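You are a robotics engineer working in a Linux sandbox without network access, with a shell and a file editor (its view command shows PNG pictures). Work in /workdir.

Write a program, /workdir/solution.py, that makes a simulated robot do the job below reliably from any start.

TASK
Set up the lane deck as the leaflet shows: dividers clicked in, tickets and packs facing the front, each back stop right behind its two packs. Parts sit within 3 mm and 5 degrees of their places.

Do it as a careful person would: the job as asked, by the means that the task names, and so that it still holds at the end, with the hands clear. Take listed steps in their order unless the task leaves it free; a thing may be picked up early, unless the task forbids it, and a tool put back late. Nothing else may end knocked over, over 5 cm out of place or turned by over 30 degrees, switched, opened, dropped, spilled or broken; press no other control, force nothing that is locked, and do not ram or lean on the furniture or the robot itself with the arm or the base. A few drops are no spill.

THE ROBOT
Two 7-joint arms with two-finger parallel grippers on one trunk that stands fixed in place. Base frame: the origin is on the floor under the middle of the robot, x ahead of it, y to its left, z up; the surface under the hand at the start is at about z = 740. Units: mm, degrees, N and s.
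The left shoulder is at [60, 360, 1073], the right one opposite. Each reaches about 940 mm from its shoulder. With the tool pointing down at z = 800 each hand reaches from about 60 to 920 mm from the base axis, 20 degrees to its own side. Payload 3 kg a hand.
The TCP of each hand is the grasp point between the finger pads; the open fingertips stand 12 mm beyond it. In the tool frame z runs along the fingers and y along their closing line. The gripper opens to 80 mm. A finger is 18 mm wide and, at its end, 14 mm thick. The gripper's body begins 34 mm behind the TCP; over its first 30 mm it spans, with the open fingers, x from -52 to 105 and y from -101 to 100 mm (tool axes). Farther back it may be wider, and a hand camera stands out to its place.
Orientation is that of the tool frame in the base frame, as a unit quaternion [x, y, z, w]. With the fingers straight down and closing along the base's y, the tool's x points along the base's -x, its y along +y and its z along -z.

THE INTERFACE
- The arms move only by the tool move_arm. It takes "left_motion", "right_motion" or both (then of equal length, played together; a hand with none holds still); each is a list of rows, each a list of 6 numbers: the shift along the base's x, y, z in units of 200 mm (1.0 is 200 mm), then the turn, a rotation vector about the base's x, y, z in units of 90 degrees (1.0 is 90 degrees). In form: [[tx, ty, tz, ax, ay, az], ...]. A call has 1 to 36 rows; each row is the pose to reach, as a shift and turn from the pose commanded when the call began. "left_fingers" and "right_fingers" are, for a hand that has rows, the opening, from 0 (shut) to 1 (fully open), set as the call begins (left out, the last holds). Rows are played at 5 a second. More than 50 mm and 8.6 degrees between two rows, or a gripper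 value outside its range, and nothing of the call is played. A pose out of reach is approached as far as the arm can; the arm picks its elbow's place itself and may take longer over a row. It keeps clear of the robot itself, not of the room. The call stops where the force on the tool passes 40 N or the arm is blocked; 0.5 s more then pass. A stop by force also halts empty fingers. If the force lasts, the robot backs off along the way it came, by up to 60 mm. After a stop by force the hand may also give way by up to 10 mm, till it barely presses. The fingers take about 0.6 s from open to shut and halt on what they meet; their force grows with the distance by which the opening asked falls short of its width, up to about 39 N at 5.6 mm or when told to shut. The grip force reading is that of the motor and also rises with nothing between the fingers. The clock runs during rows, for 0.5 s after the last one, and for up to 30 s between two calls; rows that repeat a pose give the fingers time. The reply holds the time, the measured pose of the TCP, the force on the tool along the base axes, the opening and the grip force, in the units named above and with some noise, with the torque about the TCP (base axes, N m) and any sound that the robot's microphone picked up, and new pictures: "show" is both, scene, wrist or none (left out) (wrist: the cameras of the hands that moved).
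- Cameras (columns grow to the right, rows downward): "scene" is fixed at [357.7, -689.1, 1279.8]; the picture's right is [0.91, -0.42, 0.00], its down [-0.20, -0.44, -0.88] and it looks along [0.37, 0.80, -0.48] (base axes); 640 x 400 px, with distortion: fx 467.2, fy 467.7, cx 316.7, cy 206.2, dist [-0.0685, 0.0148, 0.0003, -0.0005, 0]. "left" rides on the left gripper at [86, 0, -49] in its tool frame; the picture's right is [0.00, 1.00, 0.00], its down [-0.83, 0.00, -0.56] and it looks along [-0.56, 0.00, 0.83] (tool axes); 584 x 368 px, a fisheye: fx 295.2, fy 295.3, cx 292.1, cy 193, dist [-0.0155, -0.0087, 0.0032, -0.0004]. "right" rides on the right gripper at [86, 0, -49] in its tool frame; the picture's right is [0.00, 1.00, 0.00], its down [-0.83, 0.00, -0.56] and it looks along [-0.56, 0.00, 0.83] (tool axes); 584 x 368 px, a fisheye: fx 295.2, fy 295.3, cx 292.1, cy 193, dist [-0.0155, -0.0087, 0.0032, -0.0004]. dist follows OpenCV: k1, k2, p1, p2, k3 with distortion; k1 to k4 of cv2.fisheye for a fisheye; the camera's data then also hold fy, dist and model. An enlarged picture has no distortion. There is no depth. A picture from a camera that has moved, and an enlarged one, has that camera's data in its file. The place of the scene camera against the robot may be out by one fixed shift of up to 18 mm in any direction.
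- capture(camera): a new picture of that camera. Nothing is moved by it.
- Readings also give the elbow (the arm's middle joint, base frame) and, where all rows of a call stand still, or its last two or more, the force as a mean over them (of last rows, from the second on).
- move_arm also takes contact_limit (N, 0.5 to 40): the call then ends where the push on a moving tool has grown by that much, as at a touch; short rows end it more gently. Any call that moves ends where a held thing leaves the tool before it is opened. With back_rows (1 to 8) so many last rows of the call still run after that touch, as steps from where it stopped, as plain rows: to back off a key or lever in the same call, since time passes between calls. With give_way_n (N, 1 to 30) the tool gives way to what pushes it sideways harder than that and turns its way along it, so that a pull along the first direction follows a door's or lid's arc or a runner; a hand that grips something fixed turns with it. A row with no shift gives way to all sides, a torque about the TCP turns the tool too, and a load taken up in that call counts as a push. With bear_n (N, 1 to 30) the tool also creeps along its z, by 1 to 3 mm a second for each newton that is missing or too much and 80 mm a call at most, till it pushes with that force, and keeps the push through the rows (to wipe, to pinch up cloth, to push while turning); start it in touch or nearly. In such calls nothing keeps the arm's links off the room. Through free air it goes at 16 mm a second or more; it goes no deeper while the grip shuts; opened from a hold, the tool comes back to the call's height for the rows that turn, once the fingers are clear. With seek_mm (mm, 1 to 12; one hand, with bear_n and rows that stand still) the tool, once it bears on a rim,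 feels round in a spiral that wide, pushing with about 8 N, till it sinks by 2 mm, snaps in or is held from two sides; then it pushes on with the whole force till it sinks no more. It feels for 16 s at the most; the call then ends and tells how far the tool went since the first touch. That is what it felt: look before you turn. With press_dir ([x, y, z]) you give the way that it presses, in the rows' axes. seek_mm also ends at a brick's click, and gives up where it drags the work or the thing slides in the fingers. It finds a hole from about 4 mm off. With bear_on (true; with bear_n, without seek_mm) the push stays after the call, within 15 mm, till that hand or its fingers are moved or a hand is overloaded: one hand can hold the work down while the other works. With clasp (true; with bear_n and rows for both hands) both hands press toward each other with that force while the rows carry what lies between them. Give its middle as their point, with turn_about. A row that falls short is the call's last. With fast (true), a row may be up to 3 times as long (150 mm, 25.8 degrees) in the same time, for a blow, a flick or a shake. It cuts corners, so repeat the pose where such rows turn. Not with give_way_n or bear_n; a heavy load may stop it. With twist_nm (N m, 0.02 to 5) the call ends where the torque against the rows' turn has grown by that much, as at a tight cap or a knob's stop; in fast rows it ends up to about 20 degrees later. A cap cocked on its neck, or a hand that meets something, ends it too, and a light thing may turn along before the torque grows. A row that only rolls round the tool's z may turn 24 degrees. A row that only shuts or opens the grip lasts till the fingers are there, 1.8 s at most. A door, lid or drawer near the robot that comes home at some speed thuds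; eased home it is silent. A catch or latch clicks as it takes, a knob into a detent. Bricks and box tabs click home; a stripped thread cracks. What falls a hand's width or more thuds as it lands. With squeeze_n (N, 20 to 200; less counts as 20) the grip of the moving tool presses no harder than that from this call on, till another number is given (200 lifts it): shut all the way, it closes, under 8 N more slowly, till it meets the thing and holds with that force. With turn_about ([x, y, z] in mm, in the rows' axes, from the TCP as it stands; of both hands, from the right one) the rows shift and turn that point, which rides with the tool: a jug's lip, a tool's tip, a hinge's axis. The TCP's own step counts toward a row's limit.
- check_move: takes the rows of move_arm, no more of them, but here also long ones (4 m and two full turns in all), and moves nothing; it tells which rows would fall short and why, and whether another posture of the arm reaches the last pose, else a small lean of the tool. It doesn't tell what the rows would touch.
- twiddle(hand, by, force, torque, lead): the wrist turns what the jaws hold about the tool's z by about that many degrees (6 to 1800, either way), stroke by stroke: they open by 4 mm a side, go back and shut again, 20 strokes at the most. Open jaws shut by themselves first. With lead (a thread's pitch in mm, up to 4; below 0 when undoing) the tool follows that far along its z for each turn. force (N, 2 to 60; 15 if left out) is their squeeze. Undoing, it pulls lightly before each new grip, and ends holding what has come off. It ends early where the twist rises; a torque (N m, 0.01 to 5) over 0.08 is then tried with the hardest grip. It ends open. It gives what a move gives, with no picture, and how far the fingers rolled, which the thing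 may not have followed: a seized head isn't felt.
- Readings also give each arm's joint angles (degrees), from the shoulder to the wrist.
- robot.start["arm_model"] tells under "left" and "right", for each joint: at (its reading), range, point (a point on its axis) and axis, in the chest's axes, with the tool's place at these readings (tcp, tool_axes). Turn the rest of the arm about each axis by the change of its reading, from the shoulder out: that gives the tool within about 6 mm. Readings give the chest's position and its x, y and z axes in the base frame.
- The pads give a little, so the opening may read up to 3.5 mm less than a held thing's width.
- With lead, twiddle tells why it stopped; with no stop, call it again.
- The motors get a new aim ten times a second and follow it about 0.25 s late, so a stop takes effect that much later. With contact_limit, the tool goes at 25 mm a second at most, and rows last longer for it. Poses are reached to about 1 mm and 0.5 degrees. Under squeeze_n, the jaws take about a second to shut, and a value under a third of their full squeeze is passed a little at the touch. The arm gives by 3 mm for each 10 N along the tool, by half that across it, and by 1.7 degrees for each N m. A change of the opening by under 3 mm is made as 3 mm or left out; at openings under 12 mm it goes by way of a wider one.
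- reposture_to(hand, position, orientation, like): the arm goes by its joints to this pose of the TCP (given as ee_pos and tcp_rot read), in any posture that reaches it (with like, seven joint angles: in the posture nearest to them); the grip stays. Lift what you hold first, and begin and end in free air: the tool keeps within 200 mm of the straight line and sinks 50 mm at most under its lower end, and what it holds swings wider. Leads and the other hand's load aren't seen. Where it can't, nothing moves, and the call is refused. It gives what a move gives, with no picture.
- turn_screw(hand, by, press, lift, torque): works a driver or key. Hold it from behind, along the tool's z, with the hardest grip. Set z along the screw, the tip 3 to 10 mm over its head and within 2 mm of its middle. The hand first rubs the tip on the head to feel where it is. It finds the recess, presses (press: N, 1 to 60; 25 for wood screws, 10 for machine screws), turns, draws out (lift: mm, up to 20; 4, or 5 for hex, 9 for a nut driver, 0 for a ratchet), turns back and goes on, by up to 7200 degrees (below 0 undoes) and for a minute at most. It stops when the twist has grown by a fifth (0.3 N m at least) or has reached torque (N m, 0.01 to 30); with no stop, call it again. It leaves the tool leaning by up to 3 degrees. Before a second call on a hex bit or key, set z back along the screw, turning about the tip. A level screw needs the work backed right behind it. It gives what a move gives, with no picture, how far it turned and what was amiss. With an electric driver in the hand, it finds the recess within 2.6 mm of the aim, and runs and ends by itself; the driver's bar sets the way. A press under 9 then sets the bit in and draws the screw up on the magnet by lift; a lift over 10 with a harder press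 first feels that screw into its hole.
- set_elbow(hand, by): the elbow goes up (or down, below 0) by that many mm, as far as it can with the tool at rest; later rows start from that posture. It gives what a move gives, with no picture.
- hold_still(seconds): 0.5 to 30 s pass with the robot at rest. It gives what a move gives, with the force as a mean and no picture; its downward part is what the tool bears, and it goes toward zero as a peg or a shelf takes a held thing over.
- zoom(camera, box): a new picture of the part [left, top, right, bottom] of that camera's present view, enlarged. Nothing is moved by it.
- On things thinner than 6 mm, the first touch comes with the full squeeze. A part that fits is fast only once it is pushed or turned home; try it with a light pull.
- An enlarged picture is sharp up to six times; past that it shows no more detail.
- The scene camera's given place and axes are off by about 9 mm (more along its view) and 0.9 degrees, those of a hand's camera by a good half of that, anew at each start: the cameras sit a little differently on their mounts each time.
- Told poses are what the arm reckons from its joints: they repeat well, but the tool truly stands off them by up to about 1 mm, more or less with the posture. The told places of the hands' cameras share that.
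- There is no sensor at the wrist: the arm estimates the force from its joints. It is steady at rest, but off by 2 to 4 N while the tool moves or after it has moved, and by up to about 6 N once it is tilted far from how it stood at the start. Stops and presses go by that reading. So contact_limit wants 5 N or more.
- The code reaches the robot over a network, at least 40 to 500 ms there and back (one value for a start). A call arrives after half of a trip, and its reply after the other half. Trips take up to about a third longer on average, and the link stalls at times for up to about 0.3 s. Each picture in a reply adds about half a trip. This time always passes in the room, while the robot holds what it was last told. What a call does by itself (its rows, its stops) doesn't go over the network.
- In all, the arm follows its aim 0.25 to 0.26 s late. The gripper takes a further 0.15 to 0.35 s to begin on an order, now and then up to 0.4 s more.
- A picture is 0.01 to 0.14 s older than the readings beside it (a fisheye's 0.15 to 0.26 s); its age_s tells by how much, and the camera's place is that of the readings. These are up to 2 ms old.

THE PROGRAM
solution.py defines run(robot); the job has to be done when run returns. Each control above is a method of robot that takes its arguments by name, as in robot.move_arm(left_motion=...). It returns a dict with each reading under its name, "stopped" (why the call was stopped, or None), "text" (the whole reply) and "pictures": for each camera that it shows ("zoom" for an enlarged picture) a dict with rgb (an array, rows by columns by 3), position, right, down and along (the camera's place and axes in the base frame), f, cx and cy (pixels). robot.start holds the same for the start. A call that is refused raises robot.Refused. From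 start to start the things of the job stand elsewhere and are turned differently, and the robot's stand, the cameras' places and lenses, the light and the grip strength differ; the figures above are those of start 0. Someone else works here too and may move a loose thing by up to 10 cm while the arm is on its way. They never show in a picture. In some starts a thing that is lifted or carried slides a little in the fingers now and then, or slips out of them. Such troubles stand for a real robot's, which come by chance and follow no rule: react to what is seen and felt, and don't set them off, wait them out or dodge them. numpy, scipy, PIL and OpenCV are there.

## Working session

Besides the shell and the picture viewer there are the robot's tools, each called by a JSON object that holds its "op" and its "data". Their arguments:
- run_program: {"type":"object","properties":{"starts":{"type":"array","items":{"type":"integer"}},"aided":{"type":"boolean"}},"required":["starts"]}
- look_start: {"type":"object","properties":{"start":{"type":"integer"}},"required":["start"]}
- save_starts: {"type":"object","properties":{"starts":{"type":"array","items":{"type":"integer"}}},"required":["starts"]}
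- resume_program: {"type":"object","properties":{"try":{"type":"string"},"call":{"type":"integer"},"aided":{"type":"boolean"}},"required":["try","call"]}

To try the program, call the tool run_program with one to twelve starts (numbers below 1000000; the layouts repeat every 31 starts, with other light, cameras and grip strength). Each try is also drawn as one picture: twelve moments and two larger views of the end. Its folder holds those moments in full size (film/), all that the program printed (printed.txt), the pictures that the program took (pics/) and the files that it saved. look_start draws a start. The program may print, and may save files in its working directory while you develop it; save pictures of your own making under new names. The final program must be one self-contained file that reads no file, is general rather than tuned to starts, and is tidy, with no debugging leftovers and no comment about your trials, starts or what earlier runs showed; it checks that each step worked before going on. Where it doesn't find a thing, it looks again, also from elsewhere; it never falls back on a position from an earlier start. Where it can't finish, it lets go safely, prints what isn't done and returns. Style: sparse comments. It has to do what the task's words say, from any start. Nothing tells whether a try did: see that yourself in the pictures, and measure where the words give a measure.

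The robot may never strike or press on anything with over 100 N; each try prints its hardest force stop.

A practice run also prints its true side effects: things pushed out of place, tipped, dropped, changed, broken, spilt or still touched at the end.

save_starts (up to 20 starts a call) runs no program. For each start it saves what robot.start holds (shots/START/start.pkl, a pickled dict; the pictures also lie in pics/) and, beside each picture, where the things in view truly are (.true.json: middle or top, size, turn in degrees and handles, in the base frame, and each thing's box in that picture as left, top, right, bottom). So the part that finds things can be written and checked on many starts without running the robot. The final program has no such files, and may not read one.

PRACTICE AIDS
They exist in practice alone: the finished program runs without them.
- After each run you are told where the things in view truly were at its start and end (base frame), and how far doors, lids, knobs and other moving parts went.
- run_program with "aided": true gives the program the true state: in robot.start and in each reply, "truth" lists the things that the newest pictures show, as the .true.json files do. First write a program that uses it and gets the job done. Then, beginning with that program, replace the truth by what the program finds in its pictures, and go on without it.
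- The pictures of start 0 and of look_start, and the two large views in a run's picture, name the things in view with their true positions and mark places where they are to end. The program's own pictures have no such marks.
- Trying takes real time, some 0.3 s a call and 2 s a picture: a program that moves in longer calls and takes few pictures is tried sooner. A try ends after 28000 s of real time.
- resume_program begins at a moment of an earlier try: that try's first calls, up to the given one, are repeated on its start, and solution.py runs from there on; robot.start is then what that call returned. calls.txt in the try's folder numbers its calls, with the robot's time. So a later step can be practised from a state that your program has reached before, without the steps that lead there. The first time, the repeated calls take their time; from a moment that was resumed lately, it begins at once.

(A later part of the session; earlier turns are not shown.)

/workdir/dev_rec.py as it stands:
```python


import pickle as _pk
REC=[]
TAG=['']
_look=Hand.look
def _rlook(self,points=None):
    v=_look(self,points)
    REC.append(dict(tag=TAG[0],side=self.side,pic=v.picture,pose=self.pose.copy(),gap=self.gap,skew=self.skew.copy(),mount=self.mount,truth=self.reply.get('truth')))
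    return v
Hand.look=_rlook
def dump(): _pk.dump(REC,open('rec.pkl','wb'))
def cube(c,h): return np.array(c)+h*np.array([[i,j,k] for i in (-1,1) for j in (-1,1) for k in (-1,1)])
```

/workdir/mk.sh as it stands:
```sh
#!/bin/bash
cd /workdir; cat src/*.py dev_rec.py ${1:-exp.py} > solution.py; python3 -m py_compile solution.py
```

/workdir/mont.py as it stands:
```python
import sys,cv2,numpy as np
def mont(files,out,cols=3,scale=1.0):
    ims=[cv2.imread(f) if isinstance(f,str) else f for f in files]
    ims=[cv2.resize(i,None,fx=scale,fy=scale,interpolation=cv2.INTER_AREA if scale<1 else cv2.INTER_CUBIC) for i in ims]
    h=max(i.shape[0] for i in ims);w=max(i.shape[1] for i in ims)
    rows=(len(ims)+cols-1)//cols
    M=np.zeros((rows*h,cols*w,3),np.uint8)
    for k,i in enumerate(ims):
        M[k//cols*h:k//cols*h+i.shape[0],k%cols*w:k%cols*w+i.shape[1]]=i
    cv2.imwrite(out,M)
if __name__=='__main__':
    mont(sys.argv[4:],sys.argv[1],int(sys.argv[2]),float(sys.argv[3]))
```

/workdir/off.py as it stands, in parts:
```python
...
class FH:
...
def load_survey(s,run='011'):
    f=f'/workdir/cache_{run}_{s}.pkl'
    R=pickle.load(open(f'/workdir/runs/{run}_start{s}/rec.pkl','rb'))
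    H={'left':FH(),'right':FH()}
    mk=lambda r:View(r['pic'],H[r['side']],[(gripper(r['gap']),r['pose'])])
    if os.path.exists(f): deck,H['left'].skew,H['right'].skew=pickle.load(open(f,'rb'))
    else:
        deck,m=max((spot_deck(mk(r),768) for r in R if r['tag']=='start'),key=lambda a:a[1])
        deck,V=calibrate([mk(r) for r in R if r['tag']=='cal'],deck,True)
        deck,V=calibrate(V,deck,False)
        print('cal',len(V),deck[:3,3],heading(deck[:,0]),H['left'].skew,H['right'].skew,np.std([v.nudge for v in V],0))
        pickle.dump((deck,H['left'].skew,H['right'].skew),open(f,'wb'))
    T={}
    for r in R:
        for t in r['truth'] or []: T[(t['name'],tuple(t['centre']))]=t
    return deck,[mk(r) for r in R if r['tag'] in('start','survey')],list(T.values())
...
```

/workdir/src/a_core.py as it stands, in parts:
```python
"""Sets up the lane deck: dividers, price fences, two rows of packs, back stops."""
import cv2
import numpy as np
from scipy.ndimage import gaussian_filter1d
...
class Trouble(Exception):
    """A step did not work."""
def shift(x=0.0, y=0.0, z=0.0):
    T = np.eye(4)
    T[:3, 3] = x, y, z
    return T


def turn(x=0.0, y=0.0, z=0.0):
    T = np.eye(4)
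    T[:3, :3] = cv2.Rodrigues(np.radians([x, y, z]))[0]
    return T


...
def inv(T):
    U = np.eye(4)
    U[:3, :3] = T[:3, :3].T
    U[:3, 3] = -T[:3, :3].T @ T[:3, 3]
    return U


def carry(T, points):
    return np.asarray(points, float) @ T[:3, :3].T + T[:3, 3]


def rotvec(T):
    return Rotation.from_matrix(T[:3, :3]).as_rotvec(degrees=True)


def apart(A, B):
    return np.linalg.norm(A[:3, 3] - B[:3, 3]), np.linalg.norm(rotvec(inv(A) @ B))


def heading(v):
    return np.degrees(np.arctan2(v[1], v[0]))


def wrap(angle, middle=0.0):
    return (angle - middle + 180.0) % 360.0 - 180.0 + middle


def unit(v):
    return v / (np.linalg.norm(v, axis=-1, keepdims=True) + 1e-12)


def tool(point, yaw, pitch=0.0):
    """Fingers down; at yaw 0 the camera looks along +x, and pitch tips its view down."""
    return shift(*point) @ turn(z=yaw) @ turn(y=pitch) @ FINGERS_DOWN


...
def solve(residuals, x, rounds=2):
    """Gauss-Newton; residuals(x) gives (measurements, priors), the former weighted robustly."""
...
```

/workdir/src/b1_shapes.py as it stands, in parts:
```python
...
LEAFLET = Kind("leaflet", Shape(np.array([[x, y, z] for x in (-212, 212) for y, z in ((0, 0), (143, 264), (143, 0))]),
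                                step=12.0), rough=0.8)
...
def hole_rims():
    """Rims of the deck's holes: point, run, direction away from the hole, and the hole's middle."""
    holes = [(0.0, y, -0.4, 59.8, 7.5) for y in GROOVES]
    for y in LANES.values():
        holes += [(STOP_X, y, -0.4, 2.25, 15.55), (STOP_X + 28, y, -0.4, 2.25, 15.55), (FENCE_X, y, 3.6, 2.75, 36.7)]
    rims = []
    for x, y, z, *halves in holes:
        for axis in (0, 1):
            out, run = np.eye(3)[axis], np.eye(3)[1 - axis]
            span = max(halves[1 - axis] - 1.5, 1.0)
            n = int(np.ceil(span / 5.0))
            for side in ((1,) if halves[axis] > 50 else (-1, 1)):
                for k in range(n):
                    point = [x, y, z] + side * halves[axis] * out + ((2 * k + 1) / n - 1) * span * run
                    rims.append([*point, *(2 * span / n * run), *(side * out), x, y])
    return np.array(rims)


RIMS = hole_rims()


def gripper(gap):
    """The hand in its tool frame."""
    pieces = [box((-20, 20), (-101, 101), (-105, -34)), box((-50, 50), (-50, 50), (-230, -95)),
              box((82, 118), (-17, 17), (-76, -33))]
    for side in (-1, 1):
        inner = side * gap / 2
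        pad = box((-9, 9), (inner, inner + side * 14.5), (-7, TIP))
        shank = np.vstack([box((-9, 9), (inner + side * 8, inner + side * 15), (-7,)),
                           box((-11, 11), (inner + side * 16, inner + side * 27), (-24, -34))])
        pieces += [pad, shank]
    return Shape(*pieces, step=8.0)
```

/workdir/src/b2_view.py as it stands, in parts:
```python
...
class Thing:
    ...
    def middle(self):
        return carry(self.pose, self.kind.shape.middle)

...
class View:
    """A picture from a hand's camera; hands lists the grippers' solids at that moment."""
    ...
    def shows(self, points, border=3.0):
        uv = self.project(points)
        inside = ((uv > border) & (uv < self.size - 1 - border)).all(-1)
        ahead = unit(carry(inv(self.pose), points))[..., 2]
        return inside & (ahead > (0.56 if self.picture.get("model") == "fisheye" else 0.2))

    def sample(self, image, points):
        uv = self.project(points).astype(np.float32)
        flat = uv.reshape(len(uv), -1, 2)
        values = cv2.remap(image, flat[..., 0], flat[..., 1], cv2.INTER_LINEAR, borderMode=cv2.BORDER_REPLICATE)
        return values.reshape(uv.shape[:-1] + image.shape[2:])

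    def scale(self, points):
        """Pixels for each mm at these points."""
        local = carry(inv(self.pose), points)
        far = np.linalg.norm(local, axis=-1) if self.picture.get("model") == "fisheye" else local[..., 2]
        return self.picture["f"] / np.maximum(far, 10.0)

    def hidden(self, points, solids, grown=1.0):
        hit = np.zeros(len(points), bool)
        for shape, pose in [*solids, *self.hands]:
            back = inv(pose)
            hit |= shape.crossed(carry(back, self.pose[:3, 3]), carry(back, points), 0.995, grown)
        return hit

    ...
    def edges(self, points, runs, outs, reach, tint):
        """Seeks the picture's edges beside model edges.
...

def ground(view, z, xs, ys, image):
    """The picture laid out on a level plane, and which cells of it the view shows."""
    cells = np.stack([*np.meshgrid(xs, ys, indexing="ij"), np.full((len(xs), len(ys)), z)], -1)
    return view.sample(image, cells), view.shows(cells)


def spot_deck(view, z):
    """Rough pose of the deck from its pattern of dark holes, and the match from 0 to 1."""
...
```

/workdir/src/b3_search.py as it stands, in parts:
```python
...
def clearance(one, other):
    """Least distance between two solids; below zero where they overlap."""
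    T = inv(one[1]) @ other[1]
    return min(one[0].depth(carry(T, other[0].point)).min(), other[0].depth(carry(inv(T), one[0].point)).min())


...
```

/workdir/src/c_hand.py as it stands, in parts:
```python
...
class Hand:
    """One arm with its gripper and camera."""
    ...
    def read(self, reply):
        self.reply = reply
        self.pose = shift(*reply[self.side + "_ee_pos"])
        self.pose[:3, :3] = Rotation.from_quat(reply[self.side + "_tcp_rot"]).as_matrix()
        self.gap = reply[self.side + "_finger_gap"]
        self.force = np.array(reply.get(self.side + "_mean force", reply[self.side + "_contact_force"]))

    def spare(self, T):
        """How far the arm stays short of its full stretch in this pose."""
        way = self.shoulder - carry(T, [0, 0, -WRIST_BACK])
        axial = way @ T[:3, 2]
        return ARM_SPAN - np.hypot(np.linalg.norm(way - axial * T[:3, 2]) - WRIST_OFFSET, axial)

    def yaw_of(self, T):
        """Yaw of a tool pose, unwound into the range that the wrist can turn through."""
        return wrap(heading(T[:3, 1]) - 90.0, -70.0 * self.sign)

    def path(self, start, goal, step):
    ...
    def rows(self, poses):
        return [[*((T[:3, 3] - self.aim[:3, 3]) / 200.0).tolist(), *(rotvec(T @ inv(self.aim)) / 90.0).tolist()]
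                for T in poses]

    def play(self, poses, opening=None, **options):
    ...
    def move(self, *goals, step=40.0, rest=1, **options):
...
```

View /workdir/v/a.png

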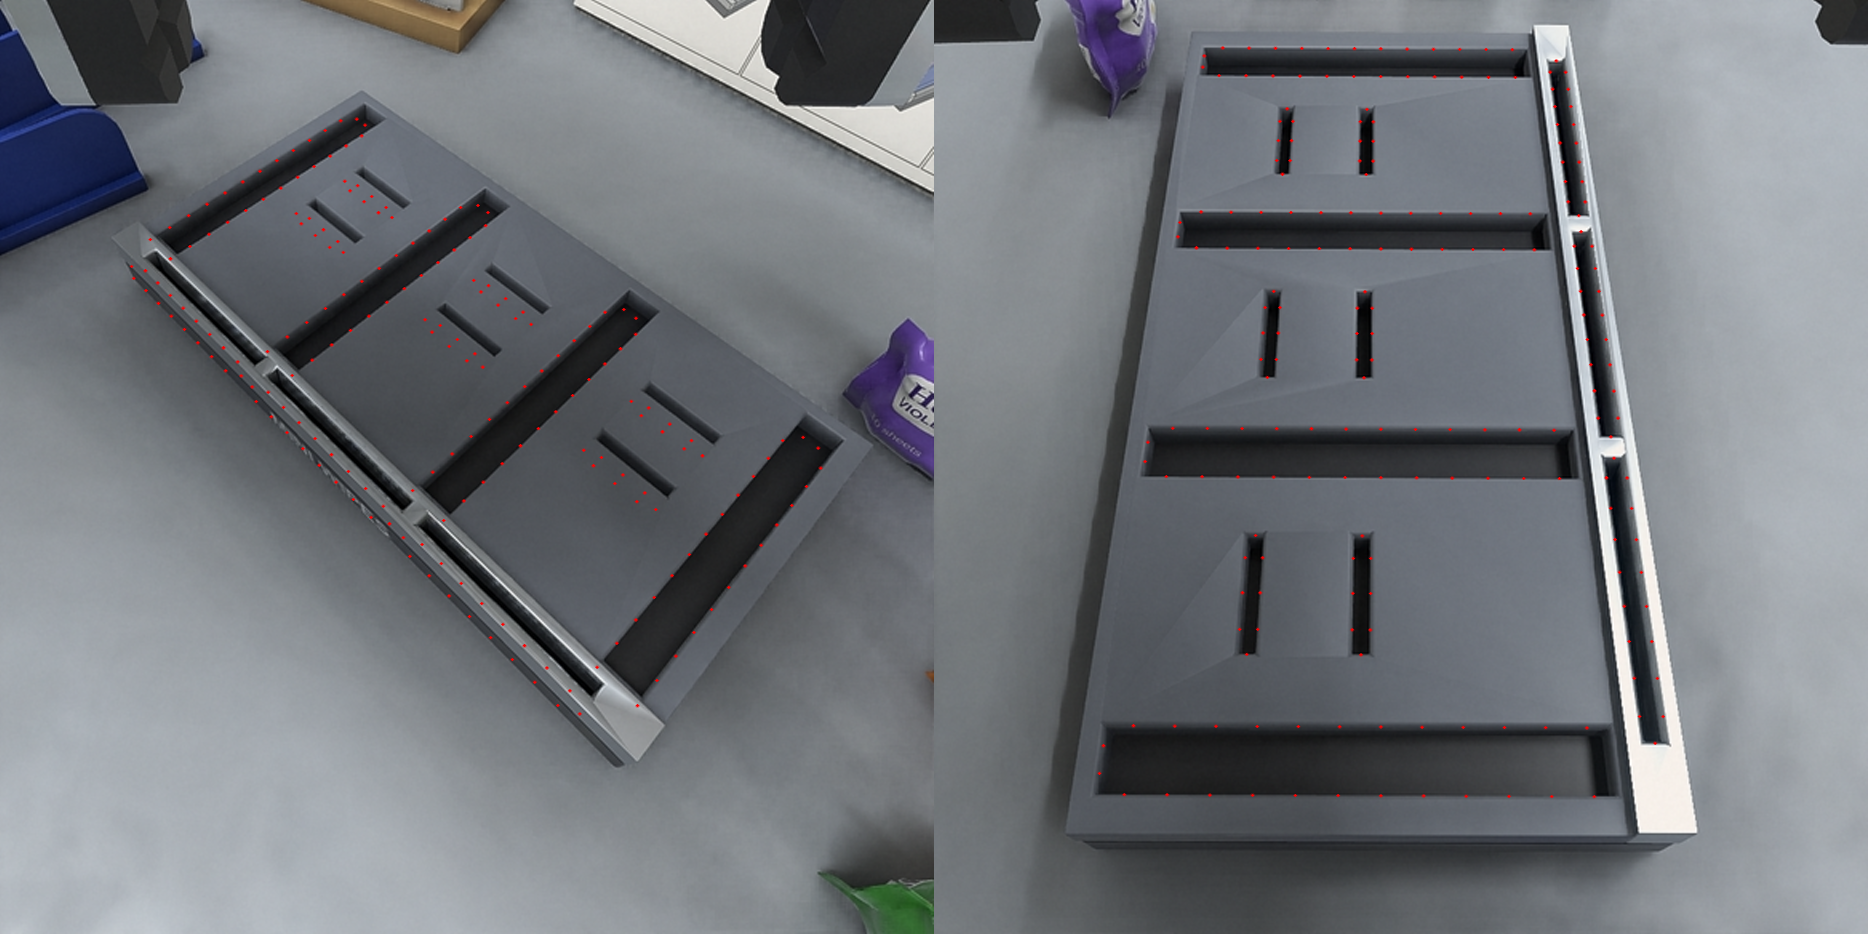

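```bash
cd /workdir && python3 - <<'EOF'
s=open('src/c_hand.py').read()
s=s.replace('''        return wrap(heading(T[:3, 1]) - 90.0, -70.0 * self.sign)''','''        return wrap(heading([T[1, 1] - T[0, 0], -T[1, 0] - T[0, 1]]), -70.0 * self.sign)''')
s=s.replace('''        return [[*((T[:3, 3] - self.aim[:3, 3]) / 200.0).tolist(), *(rotvec(T @ inv(self.aim)) / 90.0).tolist()]
                for T in poses]
''','''        rows, last = [], np.zeros(3)
        for T in poses:
            v = rotvec(T @ inv(self.aim))
            last = min((v, v - 360.0 * unit(v)), key=lambda w: np.linalg.norm(w - last))
            rows.append(np.r_[(T[:3, 3] - self.aim[:3, 3]) / 200.0, last / 90.0].tolist())
        return rows
''')
open('src/c_hand.py','w').write(s)
EOF
cat > exp.py <<'EOF'
def hold(point, approach, closing):
    T = shift(*point); T[:3,:3] = np.array([np.cross(closing, approach), closing, approach]).T; return T
def run(robot):
    np.set_printoptions(suppress=True,linewidth=170,precision=1)
    L,R=Hand(robot,'left'),Hand(robot,'right')
    def chk(h,*goals):
        poses=[]
        for g in goals: poses+=h.path(poses[-1] if poses else h.aim,g,400)[-1:]
        r=robot.check_move(**{h.side+'_motion':h.rows(poses)}); print('   check',{k:v for k,v in r.items() if k not in('pictures','stopped')})
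    def go(h,T,**o):
        s=h.move(T,**o); a=apart(h.pose,T)
        print('  ',h.side,np.round(a,1),round(h.spare(T)),(s or '')[:120],h.reply[h.side+'_joint angles'],h.force)
    for h,yaws in ((R,(60,120,180,240,265)),(R,(-60,-90,-110,-130))):
        r=robot.check_move(right_motion=h.rows([tool([600,-250,900],y) for y in yaws])); print(r['text'])
    r=robot.check_move(left_motion=L.rows([tool([872,299,827],-54)])); print(r,L.spare(tool([872,299,827],-54)))
    r=robot.check_move(left_motion=L.rows([tool([855,299,827],-54)])); print(r['text'],L.spare(tool([855,299,827],-54)))
    s3,c3=np.sin(np.radians(30)),np.cos(np.radians(30))
    cases=[('div28',hold([-28,-8,26],[0,1,0],[0,0,1]),58,hold([28,0,40],[0,0,-1],[0,1,0]),20),
           ('div28b',hold([-28,-8,26],[0,1,0],[0,0,-1]),58,hold([28,0,40],[0,0,-1],[0,-1,0]),20),
           ('fence',hold([0,-10,12],[0,1,0],[-1,0,0]),72,hold([0,0,31],[0,0,-1],[0,1,0]),16),
           ('pack',hold([-12,-2,28],[s3,c3,0],[0,0,-1]),56,hold([10,0,47],[-s3,0,-c3],[0,1,0]),40)]
    for name,a,wa,b,wb in cases:
        across=unit(b[:3,2]-a[:3,2]);down=unit(a[:3,2]+b[:3,2])
        M=np.eye(4);M[:3,:3]=[np.cross(across,-down),across,-down]
        M=shift(540,0,960)@M
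        A,B=M@a,M@b
        print(name,'yaws',L.yaw_of(A),R.yaw_of(B),'clear',clearance((gripper(wa),A),(gripper(wb),B)),'cam',a[:3,0],b[:3,0])
        go(R,shift(y=-150)@B@shift(z=-80),opening=wb); go(L,A,opening=wa); go(R,B@shift(z=-70)); chk(R,B)
        go(R,B,step=8,contact_limit=8); print('   left now',np.round(apart(L.pose,A),1))
        robot.capture(camera='scene')
        go(R,B@shift(z=-80),step=20); go(R,shift(y=-150)@B@shift(z=-80)); go(L,shift(y=200)@A)
EOF
./mk.sh
```

```text
(no output)
```

{"op": "run_program", "data": {"starts": [0]}}

```text
start 0: the program ran to its end; ended at 100 s after 45 calls; force stops 0; side effects: none; picture: runs/012_start0/film.png
truly, at the start (base frame, mm): aloe price fence middle [775.0, 365.0, 766.0], turned -54.0 degrees; back stop middle [807.0, 252.0, 788.0], turned -54.0 degrees; aloe mini wipes pack middle [624.0, -177.0, 768.0], turned -116.0 degrees; aloe mini wipes pack middle [820.0, -167.0, 768.0], turned -66.0 degrees; peach price fence middle [807.0, 388.0, 766.0], turned -54.0 degrees; back stop middle [839.0, 276.0, 788.0], turned -54.0 degrees; peach mini wipes pack middle [687.0, -170.0, 768.0], turned -86.0 degrees; peach mini wipes pack middle [478.0, -200.0, 768.0], turned -54.0 degrees; violet price fence middle [742.0, 341.0, 766.0], turned -54.0 degrees; back stop middle [872.0, 299.0, 788.0], turned -54.0 degrees; violet mini wipes pack middle [761.0, -79.0, 768.0], turned -92.0 degrees; violet mini wipes pack middle [697.0, -318.0, 768.0], turned -85.0 degrees; lane divider middle [610.0, 270.0, 766.0], turned -96.0 degrees; lane divider middle [599.0, 311.0, 766.0], turned -86.0 degrees; lane divider middle [607.0, 358.0, 766.0], turned -82.0 degrees; lane divider middle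 [608.0, 427.0, 766.0], turned -62.0 degrees
truly, at the end (base frame, mm): aloe price fence middle [775.0, 365.0, 766.0], turned -54.0 degrees; back stop middle [807.0, 252.0, 788.0], turned -54.0 degrees; aloe mini wipes pack middle [624.0, -177.0, 768.0], turned -116.0 degrees; aloe mini wipes pack middle [820.0, -167.0, 768.0], turned -66.0 degrees; peach price fence middle [807.0, 388.0, 766.0], turned -54.0 degrees; back stop middle [839.0, 276.0, 788.0], turned -54.0 degrees; peach mini wipes pack middle [687.0, -170.0, 768.0], turned -86.0 degrees; peach mini wipes pack middle [478.0, -200.0, 768.0], turned -54.0 degrees; violet price fence middle [742.0, 341.0, 766.0], turned -54.0 degrees; back stop middle [872.0, 299.0, 788.0], turned -54.0 degrees; violet mini wipes pack middle [761.0, -79.0, 768.0], turned -92.0 degrees; violet mini wipes pack middle [697.0, -318.0, 768.0], turned -85.0 degrees; lane divider middle [610.0, 270.0, 766.0], turned -96.0 degrees; lane divider middle [599.0, 311.0, 766.0], turned -86.0 degrees; lane divider middle [607.0, 358.0, 766.0], turned -82.0 degrees; lane divider middle [608.0, 427.0, 766.0], turned -62.0 degrees
-172.9] [-1.3  2.1 -2.2]
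   left [0.4 0.1] 295  [-46.8, 8.6, 56.0, 131.3, 52.3, 49.9, -208.7] [ 0.   1.5 -1.1]
div28b yaws 0.0 0.0 clear 1.9999999998429416 cam [1. 0. 0.] [1. 0. 0.]
   right [0.3 0.1] 337  [31.1, -12.0, -28.5, 140.0, 47.9, 58.5, -26.0] [ 0.   0.1 -2.1]
   left [0.9 0.1] 245  [-21.2, 23.1, 55.5, 122.0, 45.0, 28.6, -9.2] [ 0.9  0.9 -0.5]
   right [0.4 0.1] 322  [40.3, -4.9, -16.8, 135.7, 60.3, 46.4, -19.5] [-1.4 -0.7 -0.3]
   check {'text': 'every row is in reach', 'every row is in reach': ''}
   right [0.1 0.3] 313  [42.8, 4.0, -13.4, 132.6, 70.1, 41.7, -25.0] [-1.8 -1.3 -1.2]
   left now [0.9 0.1]
   right [0.2 0.3] 322  [38.8, -6.0, -16.3, 135.9, 59.1, 47.3, -18.8] [-1.   1.1 -0.8]
   right [0.5 0.2] 337  [32.9, -12.3, -30.2, 140.1, 47.5, 58.1, -25.7] [-1.3  0.1 -0.3]
   left [0.5 0.3] 295  [-46.8, 8.7, 56.0, 131.3, 52.1, 49.9, -28.7] [ 1.3 -0.6 -0.6]
fence yaws -90.0 180.0 clear 3.9999999998372715 cam [ 0.  0. -1.] [-1.  0.  0.]
   right [0.6 0.2] 312  [84.8, -32.5, -77.7, 138.2, 18.3, 44.1, -185.2] [ 0.  -0.4 -0.6]
   left [0.1 0.4] 276  [-38.0, 30.9, 73.0, 129.9, 29.8, 20.2, -89.7] [ 1.6  1.4 -0.4]
   right [0.4 0. ] 295  [114.6, -28.4, -87.6, 134.2, 25.7, 30.1, -178.2] [-0.5 -2.7 -1.3]
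   check {'text': 'every row is in reach', 'every row is in reach': ''}
   right [0.6 0.1] 285  [134.3, -32.3, -102.0, 132.4, 25.7, 21.0, -178.5] [-1.8 -0.6 -0.8]
   left now [0.1 0.4]
   right [0.6 0.1] 296  [111.7, -27.9, -85.5, 134.3, 26.1, 31.6, -178.5] [-0.7 -1.  -2.5]
   right [0.6 0.2] 312  [85.0, -32.9, -77.9, 138.1, 18.2, 44.3, -185.1] [-1.5  1.4 -1.1]
   left [0.7 0.3] 324  [-79.7, 28.8, 89.3, 139.8, 27.0, 36.1, -103.9] [ 1.5  0.4 -1.6]
pack yaws 26.565051177077976 206.56505117707798 clear 4.033021954187667 cam [ 0.9 -0.5  0. ] [-0.9  0.   0.5]
   right [0.2 0.3] 300  [90.2, -56.0, -84.8, 136.1, -5.1, 44.2, -197.4] [-1.7 -0.7 -1.4]
   left [0.7 0.1] 262  [-32.3, 29.3, 66.6, 124.9, 50.4, 25.2, 8.4] [ 1.7  0.1 -0.9]
   right [0.6 0.1] 294  [113.3, -53.0, -89.5, 134.9, -7.1, 27.1, -186.0] [-0.2 -2.1 -0.4]
   check {'text': 'every row is in reach', 'every row is in reach': ''}
   right [0.3 0.1] 283  [126.6, -53.5, -98.2, 132.6, -8.4, 18.8, -184.9] [-0.5 -1.3 -1. ]
   left now [0.7 0.1]
   right [0.4 0.1] 294  [111.6, -53.4, -88.3, 135.0, -7.5, 28.5, -185.7] [-0.7 -0.4 -0.4]
   right [0.6 0.1] 300  [90.8, -61.5, -84.9, 135.9, -13.2, 45.1, -191.7] [-2.3  1.1 -1.8]
   left [0.5 0.1] 305  [-67.4, 18.8, 75.3, 133.7, 49.6, 46.7, -4.2] [ 1.9  0.4 -1.9]
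```

```bash
cd /workdir && cat runs/012_start0/printed.txt | cut -c1-420 | head -42; ls runs/012_start0/pics
```

```text
every row is in reach
every row is in reach
{'stopped': None, 'text': 'left hand would fall short: row 1 (row 1: the arm is stretched; short by 10.0 mm and 1.0 degrees; no clear posture reaches the last pose from here; it does with the tool turned by [18.0, -24.0, 0.0] degrees about the base axes)', 'left hand would fall short': 'row 1 (row 1: the arm is stretched; short by 10.0 mm and 1.0 degrees; no clear posture reaches the last pose from here; it does with
every row is in reach 8.387255027562105
div28 yaws -180.0 180.0 clear 1.9999999998429416 cam [-1.  0.  0.] [-1.  0.  0.]
   right [0.5 0.2] 337  [80.9, -44.9, -74.9, 143.2, 2.0, 43.3, -173.0] [-0.6 -0.1 -0.9]
   left [0.2 0.1] 245  [18.3, 14.7, 12.7, 119.8, 63.7, 39.4, -199.2] [ 1.   0.8 -1.4]
   right [0.5 0.1] 322  [107.4, -37.1, -80.8, 140.3, 9.7, 27.1, -165.8] [-1.1 -1.6 -1.6]
   check {'text': 'every row is in reach', 'every row is in reach': ''}
   right [0.5 0.1] 313  [125.6, -37.7, -94.4, 138.5, 10.2, 17.8, -166.4] [-0.7 -0.7 -0.7]
   left now [0.2 0.1]
   right [0.3 0.1] 322  [105.0, -37.3, -79.1, 140.3, 9.3, 28.5, -165.6] [-0.9  0.8 -2.3]
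   right [0.6 0.1] 337  [80.7, -44.9, -74.7, 143.4, 2.0, 43.2, -172.9] [-1.3  2.1 -2.2]
   left [0.4 0.1] 295  [-46.8, 8.6, 56.0, 131.3, 52.3, 49.9, -208.7] [ 0.   1.5 -1.1]
div28b yaws 0.0 0.0 clear 1.9999999998429416 cam [1. 0. 0.] [1. 0. 0.]
   right [0.3 0.1] 337  [31.1, -12.0, -28.5, 140.0, 47.9, 58.5, -26.0] [ 0.   0.1 -2.1]
   left [0.9 0.1] 245  [-21.2, 23.1, 55.5, 122.0, 45.0, 28.6, -9.2] [ 0.9  0.9 -0.5]
   right [0.4 0.1] 322  [40.3, -4.9, -16.8, 135.7, 60.3, 46.4, -19.5] [-1.4 -0.7 -0.3]
   check {'text': 'every row is in reach', 'every row is in reach': ''}
   right [0.1 0.3] 313  [42.8, 4.0, -13.4, 132.6, 70.1, 41.7, -25.0] [-1.8 -1.3 -1.2]
   left now [0.9 0.1]
   right [0.2 0.3] 322  [38.8, -6.0, -16.3, 135.9, 59.1, 47.3, -18.8] [-1.   1.1 -0.8]
   right [0.5 0.2] 337  [32.9, -12.3, -30.2, 140.1, 47.5, 58.1, -25.7] [-1.3  0.1 -0.3]
   left [0.5 0.3] 295  [-46.8, 8.7, 56.0, 131.3, 52.1, 49.9, -28.7] [ 1.3 -0.6 -0.6]
fence yaws -90.0 180.0 clear 3.9999999998372715 cam [ 0.  0. -1.] [-1.  0.  0.]
   right [0.6 0.2] 312  [84.8, -32.5, -77.7, 138.2, 18.3, 44.1, -185.2] [ 0.  -0.4 -0.6]
   left [0.1 0.4] 276  [-38.0, 30.9, 73.0, 129.9, 29.8, 20.2, -89.7] [ 1.6  1.4 -0.4]
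   right [0.4 0. ] 295  [114.6, -28.4, -87.6, 134.2, 25.7, 30.1, -178.2] [-0.5 -2.7 -1.3]
   check {'text': 'every row is in reach', 'every row is in reach': ''}
   right [0.6 0.1] 285  [134.3, -32.3, -102.0, 132.4, 25.7, 21.0, -178.5] [-1.8 -0.6 -0.8]
   left now [0.1 0.4]
   right [0.6 0.1] 296  [111.7, -27.9, -85.5, 134.3, 26.1, 31.6, -178.5] [-0.7 -1.  -2.5]
   right [0.6 0.2] 312  [85.0, -32.9, -77.9, 138.1, 18.2, 44.3, -185.1] [-1.5  1.4 -1.1]
   left [0.7 0.3] 324  [-79.7, 28.8, 89.3, 139.8, 27.0, 36.1, -103.9] [ 1.5  0.4 -1.6]
pack yaws 26.565051177077976 206.56505117707798 clear 4.033021954187667 cam [ 0.9 -0.5  0. ] [-0.9  0.   0.5]
   right [0.2 0.3] 300  [90.2, -56.0, -84.8, 136.1, -5.1, 44.2, -197.4] [-1.7 -0.7 -1.4]
   left [0.7 0.1] 262  [-32.3, 29.3, 66.6, 124.9, 50.4, 25.2, 8.4] [ 1.7  0.1 -0.9]
   right [0.6 0.1] 294  [113.3, -53.0, -89.5, 134.9, -7.1, 27.1, -186.0] [-0.2 -2.1 -0.4]
   check {'text': 'every row is in reach', 'every row is in reach': ''}
   right [0.3 0.1] 283  [126.6, -53.5, -98.2, 132.6, -8.4, 18.8, -184.9] [-0.5 -1.3 -1. ]
   left now [0.7 0.1]
   right [0.4 0.1] 294  [111.6, -53.4, -88.3, 135.0, -7.5, 28.5, -185.7] [-0.7 -0.4 -0.4]
000_left.json
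000_left.png
000_right.json
000_right.png
000_scene.json
000_scene.png
015_scene.json
015_scene.png
030_scene.json
030_scene.png
044_scene.json
044_scene.png
056_scene.json
056_scene.png
```

```bash
cd /workdir && python3 - <<'EOF'
s=open('src/b2_view.py').read()
a=s.index('def ground(view')
s=s[:a]+'''def spot(views, pose, marks, span, yaws=(0.0,), solids=()):
    """Slides and turns a pattern of dark-to-light edges over its plane; gives the best pose and its match."""
    cell, best = 2.0, (0.0, pose)
    n = (np.array(span) / cell).astype(int)
    sides = [np.rint((marks[:, :2] + side * 2.0 * marks[:, 6:8]) / cell).astype(int) for side in (-1, 1)]
    edge = np.abs(sides).max((0, 1))
    xs, ys = (np.arange(-m, m + 1) * cell for m in n + edge)
    lights = [np.log(view.rgb.mean(2) + 8) for view in views]
    free = [~view.hidden(carry(pose, marks[:, :3]), solids) if solids else np.ones(len(marks), bool) for view in views]
    for yaw in yaws:
        frame, score = pose @ turn(z=yaw), np.zeros(2 * n + 1, np.float32)
        for z in np.unique(marks[:, 2]):
            cells = carry(frame, np.stack(np.meshgrid(xs, ys, [z], indexing="ij"), -1)[:, :, 0])
            for view, light, usable in zip(views, lights, free):
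                plan = np.where(view.shows(cells), view.sample(light, cells), np.nan)
                for k in np.nonzero(usable & (marks[:, 2] == z))[0]:
                    dark, bright = (plan[i:i + len(score), j:j + score.shape[1]] for i, j in (s[k] + edge for s in sides))
                    score += np.fmin(np.fmax(bright - dark, 0.0), 0.25)
        match = score.max() / (0.25 * max(np.sum(free), 10))
        if match > best[0]:
            best = (match, frame @ shift(*(np.unravel_index(score.argmax(), score.shape) - n) * cell))
    return best[1], best[0]


def rim_marks(view, deck, reach, solids):
    """Rim points found in a view, the planes that they should lie in, their spread, and the rims in view."""
    points = carry(deck, RIMS[:, :3])
    rims = RIMS[view.shows(points) & ~view.hidden(points, solids, 2.0)]
    if not len(rims):
        return np.zeros((0, 3)), np.zeros((0, 3)), np.zeros(0), 0
    points = carry(deck, rims[:, :3])
    normal, found, _ = view.edges(points, rims[:, 3:6] @ deck[:3, :3].T, rims[:, 6:9] @ deck[:3, :3].T, reach, "hole")
    return rims[found, :3], normal[found], np.hypot(0.15, 0.3 / view.scale(points[found])), len(rims)


def rim_misfit(camera, deck, marks):
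    return (carry(inv(camera) @ deck, marks[0]) * marks[1]).sum(1) / marks[2]


SKEW = np.array([4.0, 4.0, 4.0, 0.5, 0.5, 0.5])
WOBBLE = np.array([0.3, 0.3, 0.3, 0.05, 0.05, 0.05])


def register(views, deck, reaches, solids=(), loose=(3.0, 3.0, 0.01, 1.0), wobble=WOBBLE, hands=()):
    """Fits the deck's pose, each view's own small error and, for the given hands, the camera's mounting.

    Gives the deck's pose and the share of the rims in view that match.
    """
    first = 4 + 6 * len(hands)
    spread = np.r_[loose, np.tile(SKEW, len(hands)), np.tile(wobble, len(views))]
    x = np.r_[np.zeros(4), np.ravel([hand.skew for hand in hands]), np.ravel([view.nudge for view in views])]

    def apply(v):
        for hand, skew in zip(hands, v[4:first].reshape(-1, 6)):
            hand.skew = skew
        for view, nudge in zip(views, v[first:].reshape(-1, 6)):
            view.nudge = nudge
        return deck @ shift(*v[:3]) @ turn(z=v[3])

    def errors(v):
        pose = apply(v)
        return np.concatenate([rim_misfit(view.pose, pose, mark) for view, mark in zip(views, marks)])

    for reach in reaches:
        pose = apply(x)
        marks = [rim_marks(view, pose, reach, solids) for view in views]
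        x = solve(lambda v: (errors(v) / max(1.0, reach / 1.2), 2 * v / spread), x, 2)
    return apply(x), (np.abs(errors(x)) < 3.5).sum() / max(sum(mark[3] for mark in marks), 20)


def calibrate(views, deck):
    """Finds the deck's pose together with the mounting errors of the cameras that took the views."""
    good = []
    for view in views:
        seen = spot([view], deck, RIMS, (30, 30), (-3, -1.5, 0, 1.5, 3))[0]
        error = inv(view.pose) @ deck @ inv(seen) @ view.pose
        view.nudge = np.r_[error[:3, 3], rotvec(error)]
        if register([view], deck, (4, 2.5, 1.5, 1.2), loose=[0.01] * 4, wobble=4 * SKEW)[1] > 0.75:
            good.append(view)
    hands = list({view.hand for view in views})
    if any(sum(view.hand is hand for view in good) < 3 for hand in hands):
        raise Trouble("the deck's holes do not show in the pictures")
    return register(good, deck, (1.2, 1.2), loose=(30.0, 30.0, 0.7, 10.0), hands=hands)[0]
'''
open('src/b2_view.py','w').write(s)

s=open('src/b1_shapes.py').read()
s=s.replace('''"""Rims of the deck's holes: point, run, direction away from the hole, and the hole's middle."""''','''"""Rims of the deck's holes: point, run, and direction away from the hole."""''')
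s=s.replace("*(side * out), x, y])","*(side * out)])")
s=s.replace('''RIMS = hole_rims()
''','''RIMS = hole_rims()
LEAFLET_EDGE = np.array([[x, 0, 0, 10, 0, 0, 0, 1, 0] for x in range(-205, 206, 10)], float)
''')
s=s.replace('''def gripper(gap):''','''@lru_cache(maxsize=None)
def gripper(gap):''')
open('src/b1_shapes.py','w').write(s)
s=open('src/a_core.py').read()
s=s.replace('import cv2\n','from functools import lru_cache\n\nimport cv2\n')
open('src/a_core.py','w').write(s)
s=open('off.py').read()
s=s.replace('''        deck,m=max((spot_deck(mk(r),768) for r in R if r['tag']=='start'),key=lambda a:a[1])
        deck,V=calibrate([mk(r) for r in R if r['tag']=='cal'],deck,True)
        deck,V=calibrate(V,deck,False)
''','''        deck,m=max((spot([mk(r)],shift(640,0,768),RIMS,(180,260),np.arange(-21,22,3)) for r in R if r['tag']=='start'),key=lambda a:a[1])
        V=[mk(r) for r in R if r['tag']=='cal']; deck=calibrate(V,deck)
''')
open('off.py','w').write(s)
EOF
rm cache_*; cat > t1.py <<'EOF'
from off import *
for s in range(31):
    d=pickle.load(open(f'shots/{s}/start.pkl','rb'));o=[];t0=time.time()
    for c in ('left','right'):
        T,m=spot([View(d['pictures'][c],FH())],shift(640,0,768),RIMS,(180,260),np.arange(-21,22,3));o+=[T[0,3],T[1,3],heading(T[:,0]),m]
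    t1=time.time()
    Lf,m=spot([View(d['pictures']['right'],FH())],shift(870,-150,740)@turn(z=-90),LEAFLET_EDGE,(260,130),np.arange(-24,25,2))
    T={}
    for c in ('scene','left','right'):
        for t in json.load(open(f'shots/{s}/pics/000_{c}.true.json'))['things']: T[(t['name'],tuple(t['centre']))]=t
    cl=[min(clearance((gripper(40),tool([*t['centre'][:2],787],t['yaw']+180)),(LEAFLET.shape,Lf)),99) for t in T.values() if 'pack' in t['name']]
    cs=[min(clearance((gripper(16),tool([*t['centre'][:2],827],t['yaw'])),(LEAFLET.shape,Lf)),99) for t in T.values() if 'stop' in t['name']]
    print(s,np.array(o),round(t1-t0,1),'leaf',Lf[:2,3].round(),round(heading(Lf[:,0])+90),round(m,2),'clear',np.sort(cl)[:2].round(),round(min(cs)))
EOF
python3 t1.py
```

```text
0 [626.    52.     0.     0.97 616.    58.     0.     0.96] 1.2 leaf [ 874. -118.] 0 0.74 clear [-1. 49.] 99
1 [624.    16.     0.     1.   626.    16.     0.     0.91] 1.1 leaf [ 819. -127.] 6 1.0 clear [17. 46.] 55
2 [622.    -4.     0.     0.86 628.     6.     0.     0.92] 1.1 leaf [868. -94.] -2 0.95 clear [ 8. 42.] 31
3 [ 626.    -82.      0.      0.93  622.   -100.      0.      0.56] 1.1 leaf [ 790. -304.] -8 0.75 clear [-14.  -3.] 95
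4 [620.    10.     0.     0.95 618.    10.     0.     0.89] 1.1 leaf [ 815. -150.] 8 0.97 clear [27. 36.] 63
5 [608.   -82.     0.     0.93 626.   -98.     0.     1.  ] 1.1 leaf [ 834. -251.] 2 0.84 clear [35. 53.] 99
6 [620.    10.     0.     0.92 608.    16.     0.     0.97] 1.1 leaf [ 788. -116.] -8 0.83 clear [-9. 23.] 57
7 [620.   104.     0.     0.84 626.   106.     0.     0.93] 1.1 leaf [854.   8.] 0 1.0 clear [ 7. 33.] 75
8 [620.    20.     0.     0.88 620.     4.     0.     0.73] 1.1 leaf [ 784. -160.] 4 0.72 clear [-11.  12.] 68
9 [622.     8.     0.     0.87 624.    10.     0.     1.  ] 1.1 leaf [ 824. -195.] 6 0.89 clear [22. 48.] 99
10 [660.   -34.     0.     0.69 676.   -46.     0.     0.99] 1.1 leaf [ 894. -157.] -2 0.61 clear [26. 50.] 56
11 [620.   -44.     0.     1.   620.   -44.     0.     0.98] 1.1 leaf [ 832. -269.] 12 0.92 clear [29. 46.] 99
12 [622.     0.     0.     0.98 620.     6.     0.     0.83] 1.2 leaf [ 859. -105.] -4 1.0 clear [ 8. 65.] 21
13 [622.    12.     0.     0.94 616.    10.     0.     0.95] 1.2 leaf [ 790. -174.] 6 0.93 clear [ 9. 36.] 74
14 [622.    16.     0.     0.89 622.    12.     0.     0.77] 1.2 leaf [ 863. -157.] -8 0.96 clear [ 4. 50.] 72
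15 [620.    10.     0.     0.88 620.    10.     0.     1.  ] 1.2 leaf [816. -94.] 2 0.92 clear [23. 24.] 65
16 [622.   108.     0.     0.99 622.   104.     0.     1.  ] 1.2 leaf [ 813. -124.] 10 0.83 clear [11. 53.] 99
17 [676.   -36.     0.     0.83 674.   -38.     0.     1.  ] 1.2 leaf [ 863. -177.] -10 0.93 clear [5. 8.] 99
18 [620.    12.     0.     0.92 622.     6.     0.     0.87] 1.2 leaf [ 863. -101.] -4 0.97 clear [32. 55.] 98
19 [626.09 154.94  -3.     0.4  620.     8.     0.     1.  ] 1.2 leaf [ 819. -168.] -12 0.89 clear [12. 13.] 99
20 [624.    60.     0.     0.99 624.    58.     0.     0.96] 1.2 leaf [ 858. -117.] 6 0.73 clear [63. 90.] 89
21 [618.   -40.     0.     0.87 622.   -42.     0.     1.  ] 1.2 leaf [ 804. -140.] 0 0.98 clear [15. 20.] 55
22 [628.   -46.     0.     0.82 624.   -42.     0.     0.97] 1.1 leaf [ 866. -218.] 2 0.67 clear [40. 73.] 99
23 [624.   -96.     0.     0.95 620.   -84.     0.     0.97] 1.1 leaf [ 858. -319.] 4 0.68 clear [-6. 14.] 99
24 [626.     8.     0.     1.   626.     8.     0.     0.99] 1.2 leaf [ 837. -110.] -4 0.83 clear [-5. 20.] 67
25 [668.    14.     0.     0.85 668.    12.     0.     0.94] 1.1 leaf [908. -76.] 0 0.73 clear [37. 71.] 42
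26 [618.    66.     0.     0.63 622.    58.     0.     0.99] 1.1 leaf [865. -27.] -4 0.6 clear [-9. 65.] 27
27 [620.    10.     0.     0.99 630.    -2.     0.     0.92] 1.2 leaf [ 837. -115.] -8 0.62 clear [ 1. 14.] 21
28 [630.     8.     0.     0.82 622.    16.     0.     1.  ] 1.2 leaf [855. -84.] -6 0.86 clear [42. 54.] 62
29 [620.    10.     0.     0.91 624.     6.     0.     1.  ] 1.1 leaf [ 856. -138.] 10 0.81 clear [43. 79.] 55
30 [674.     2.     0.     0.82 670.     8.     0.     0.99] 1.1 leaf [ 872. -156.] 2 0.49 clear [ 0. 63.] 39
```

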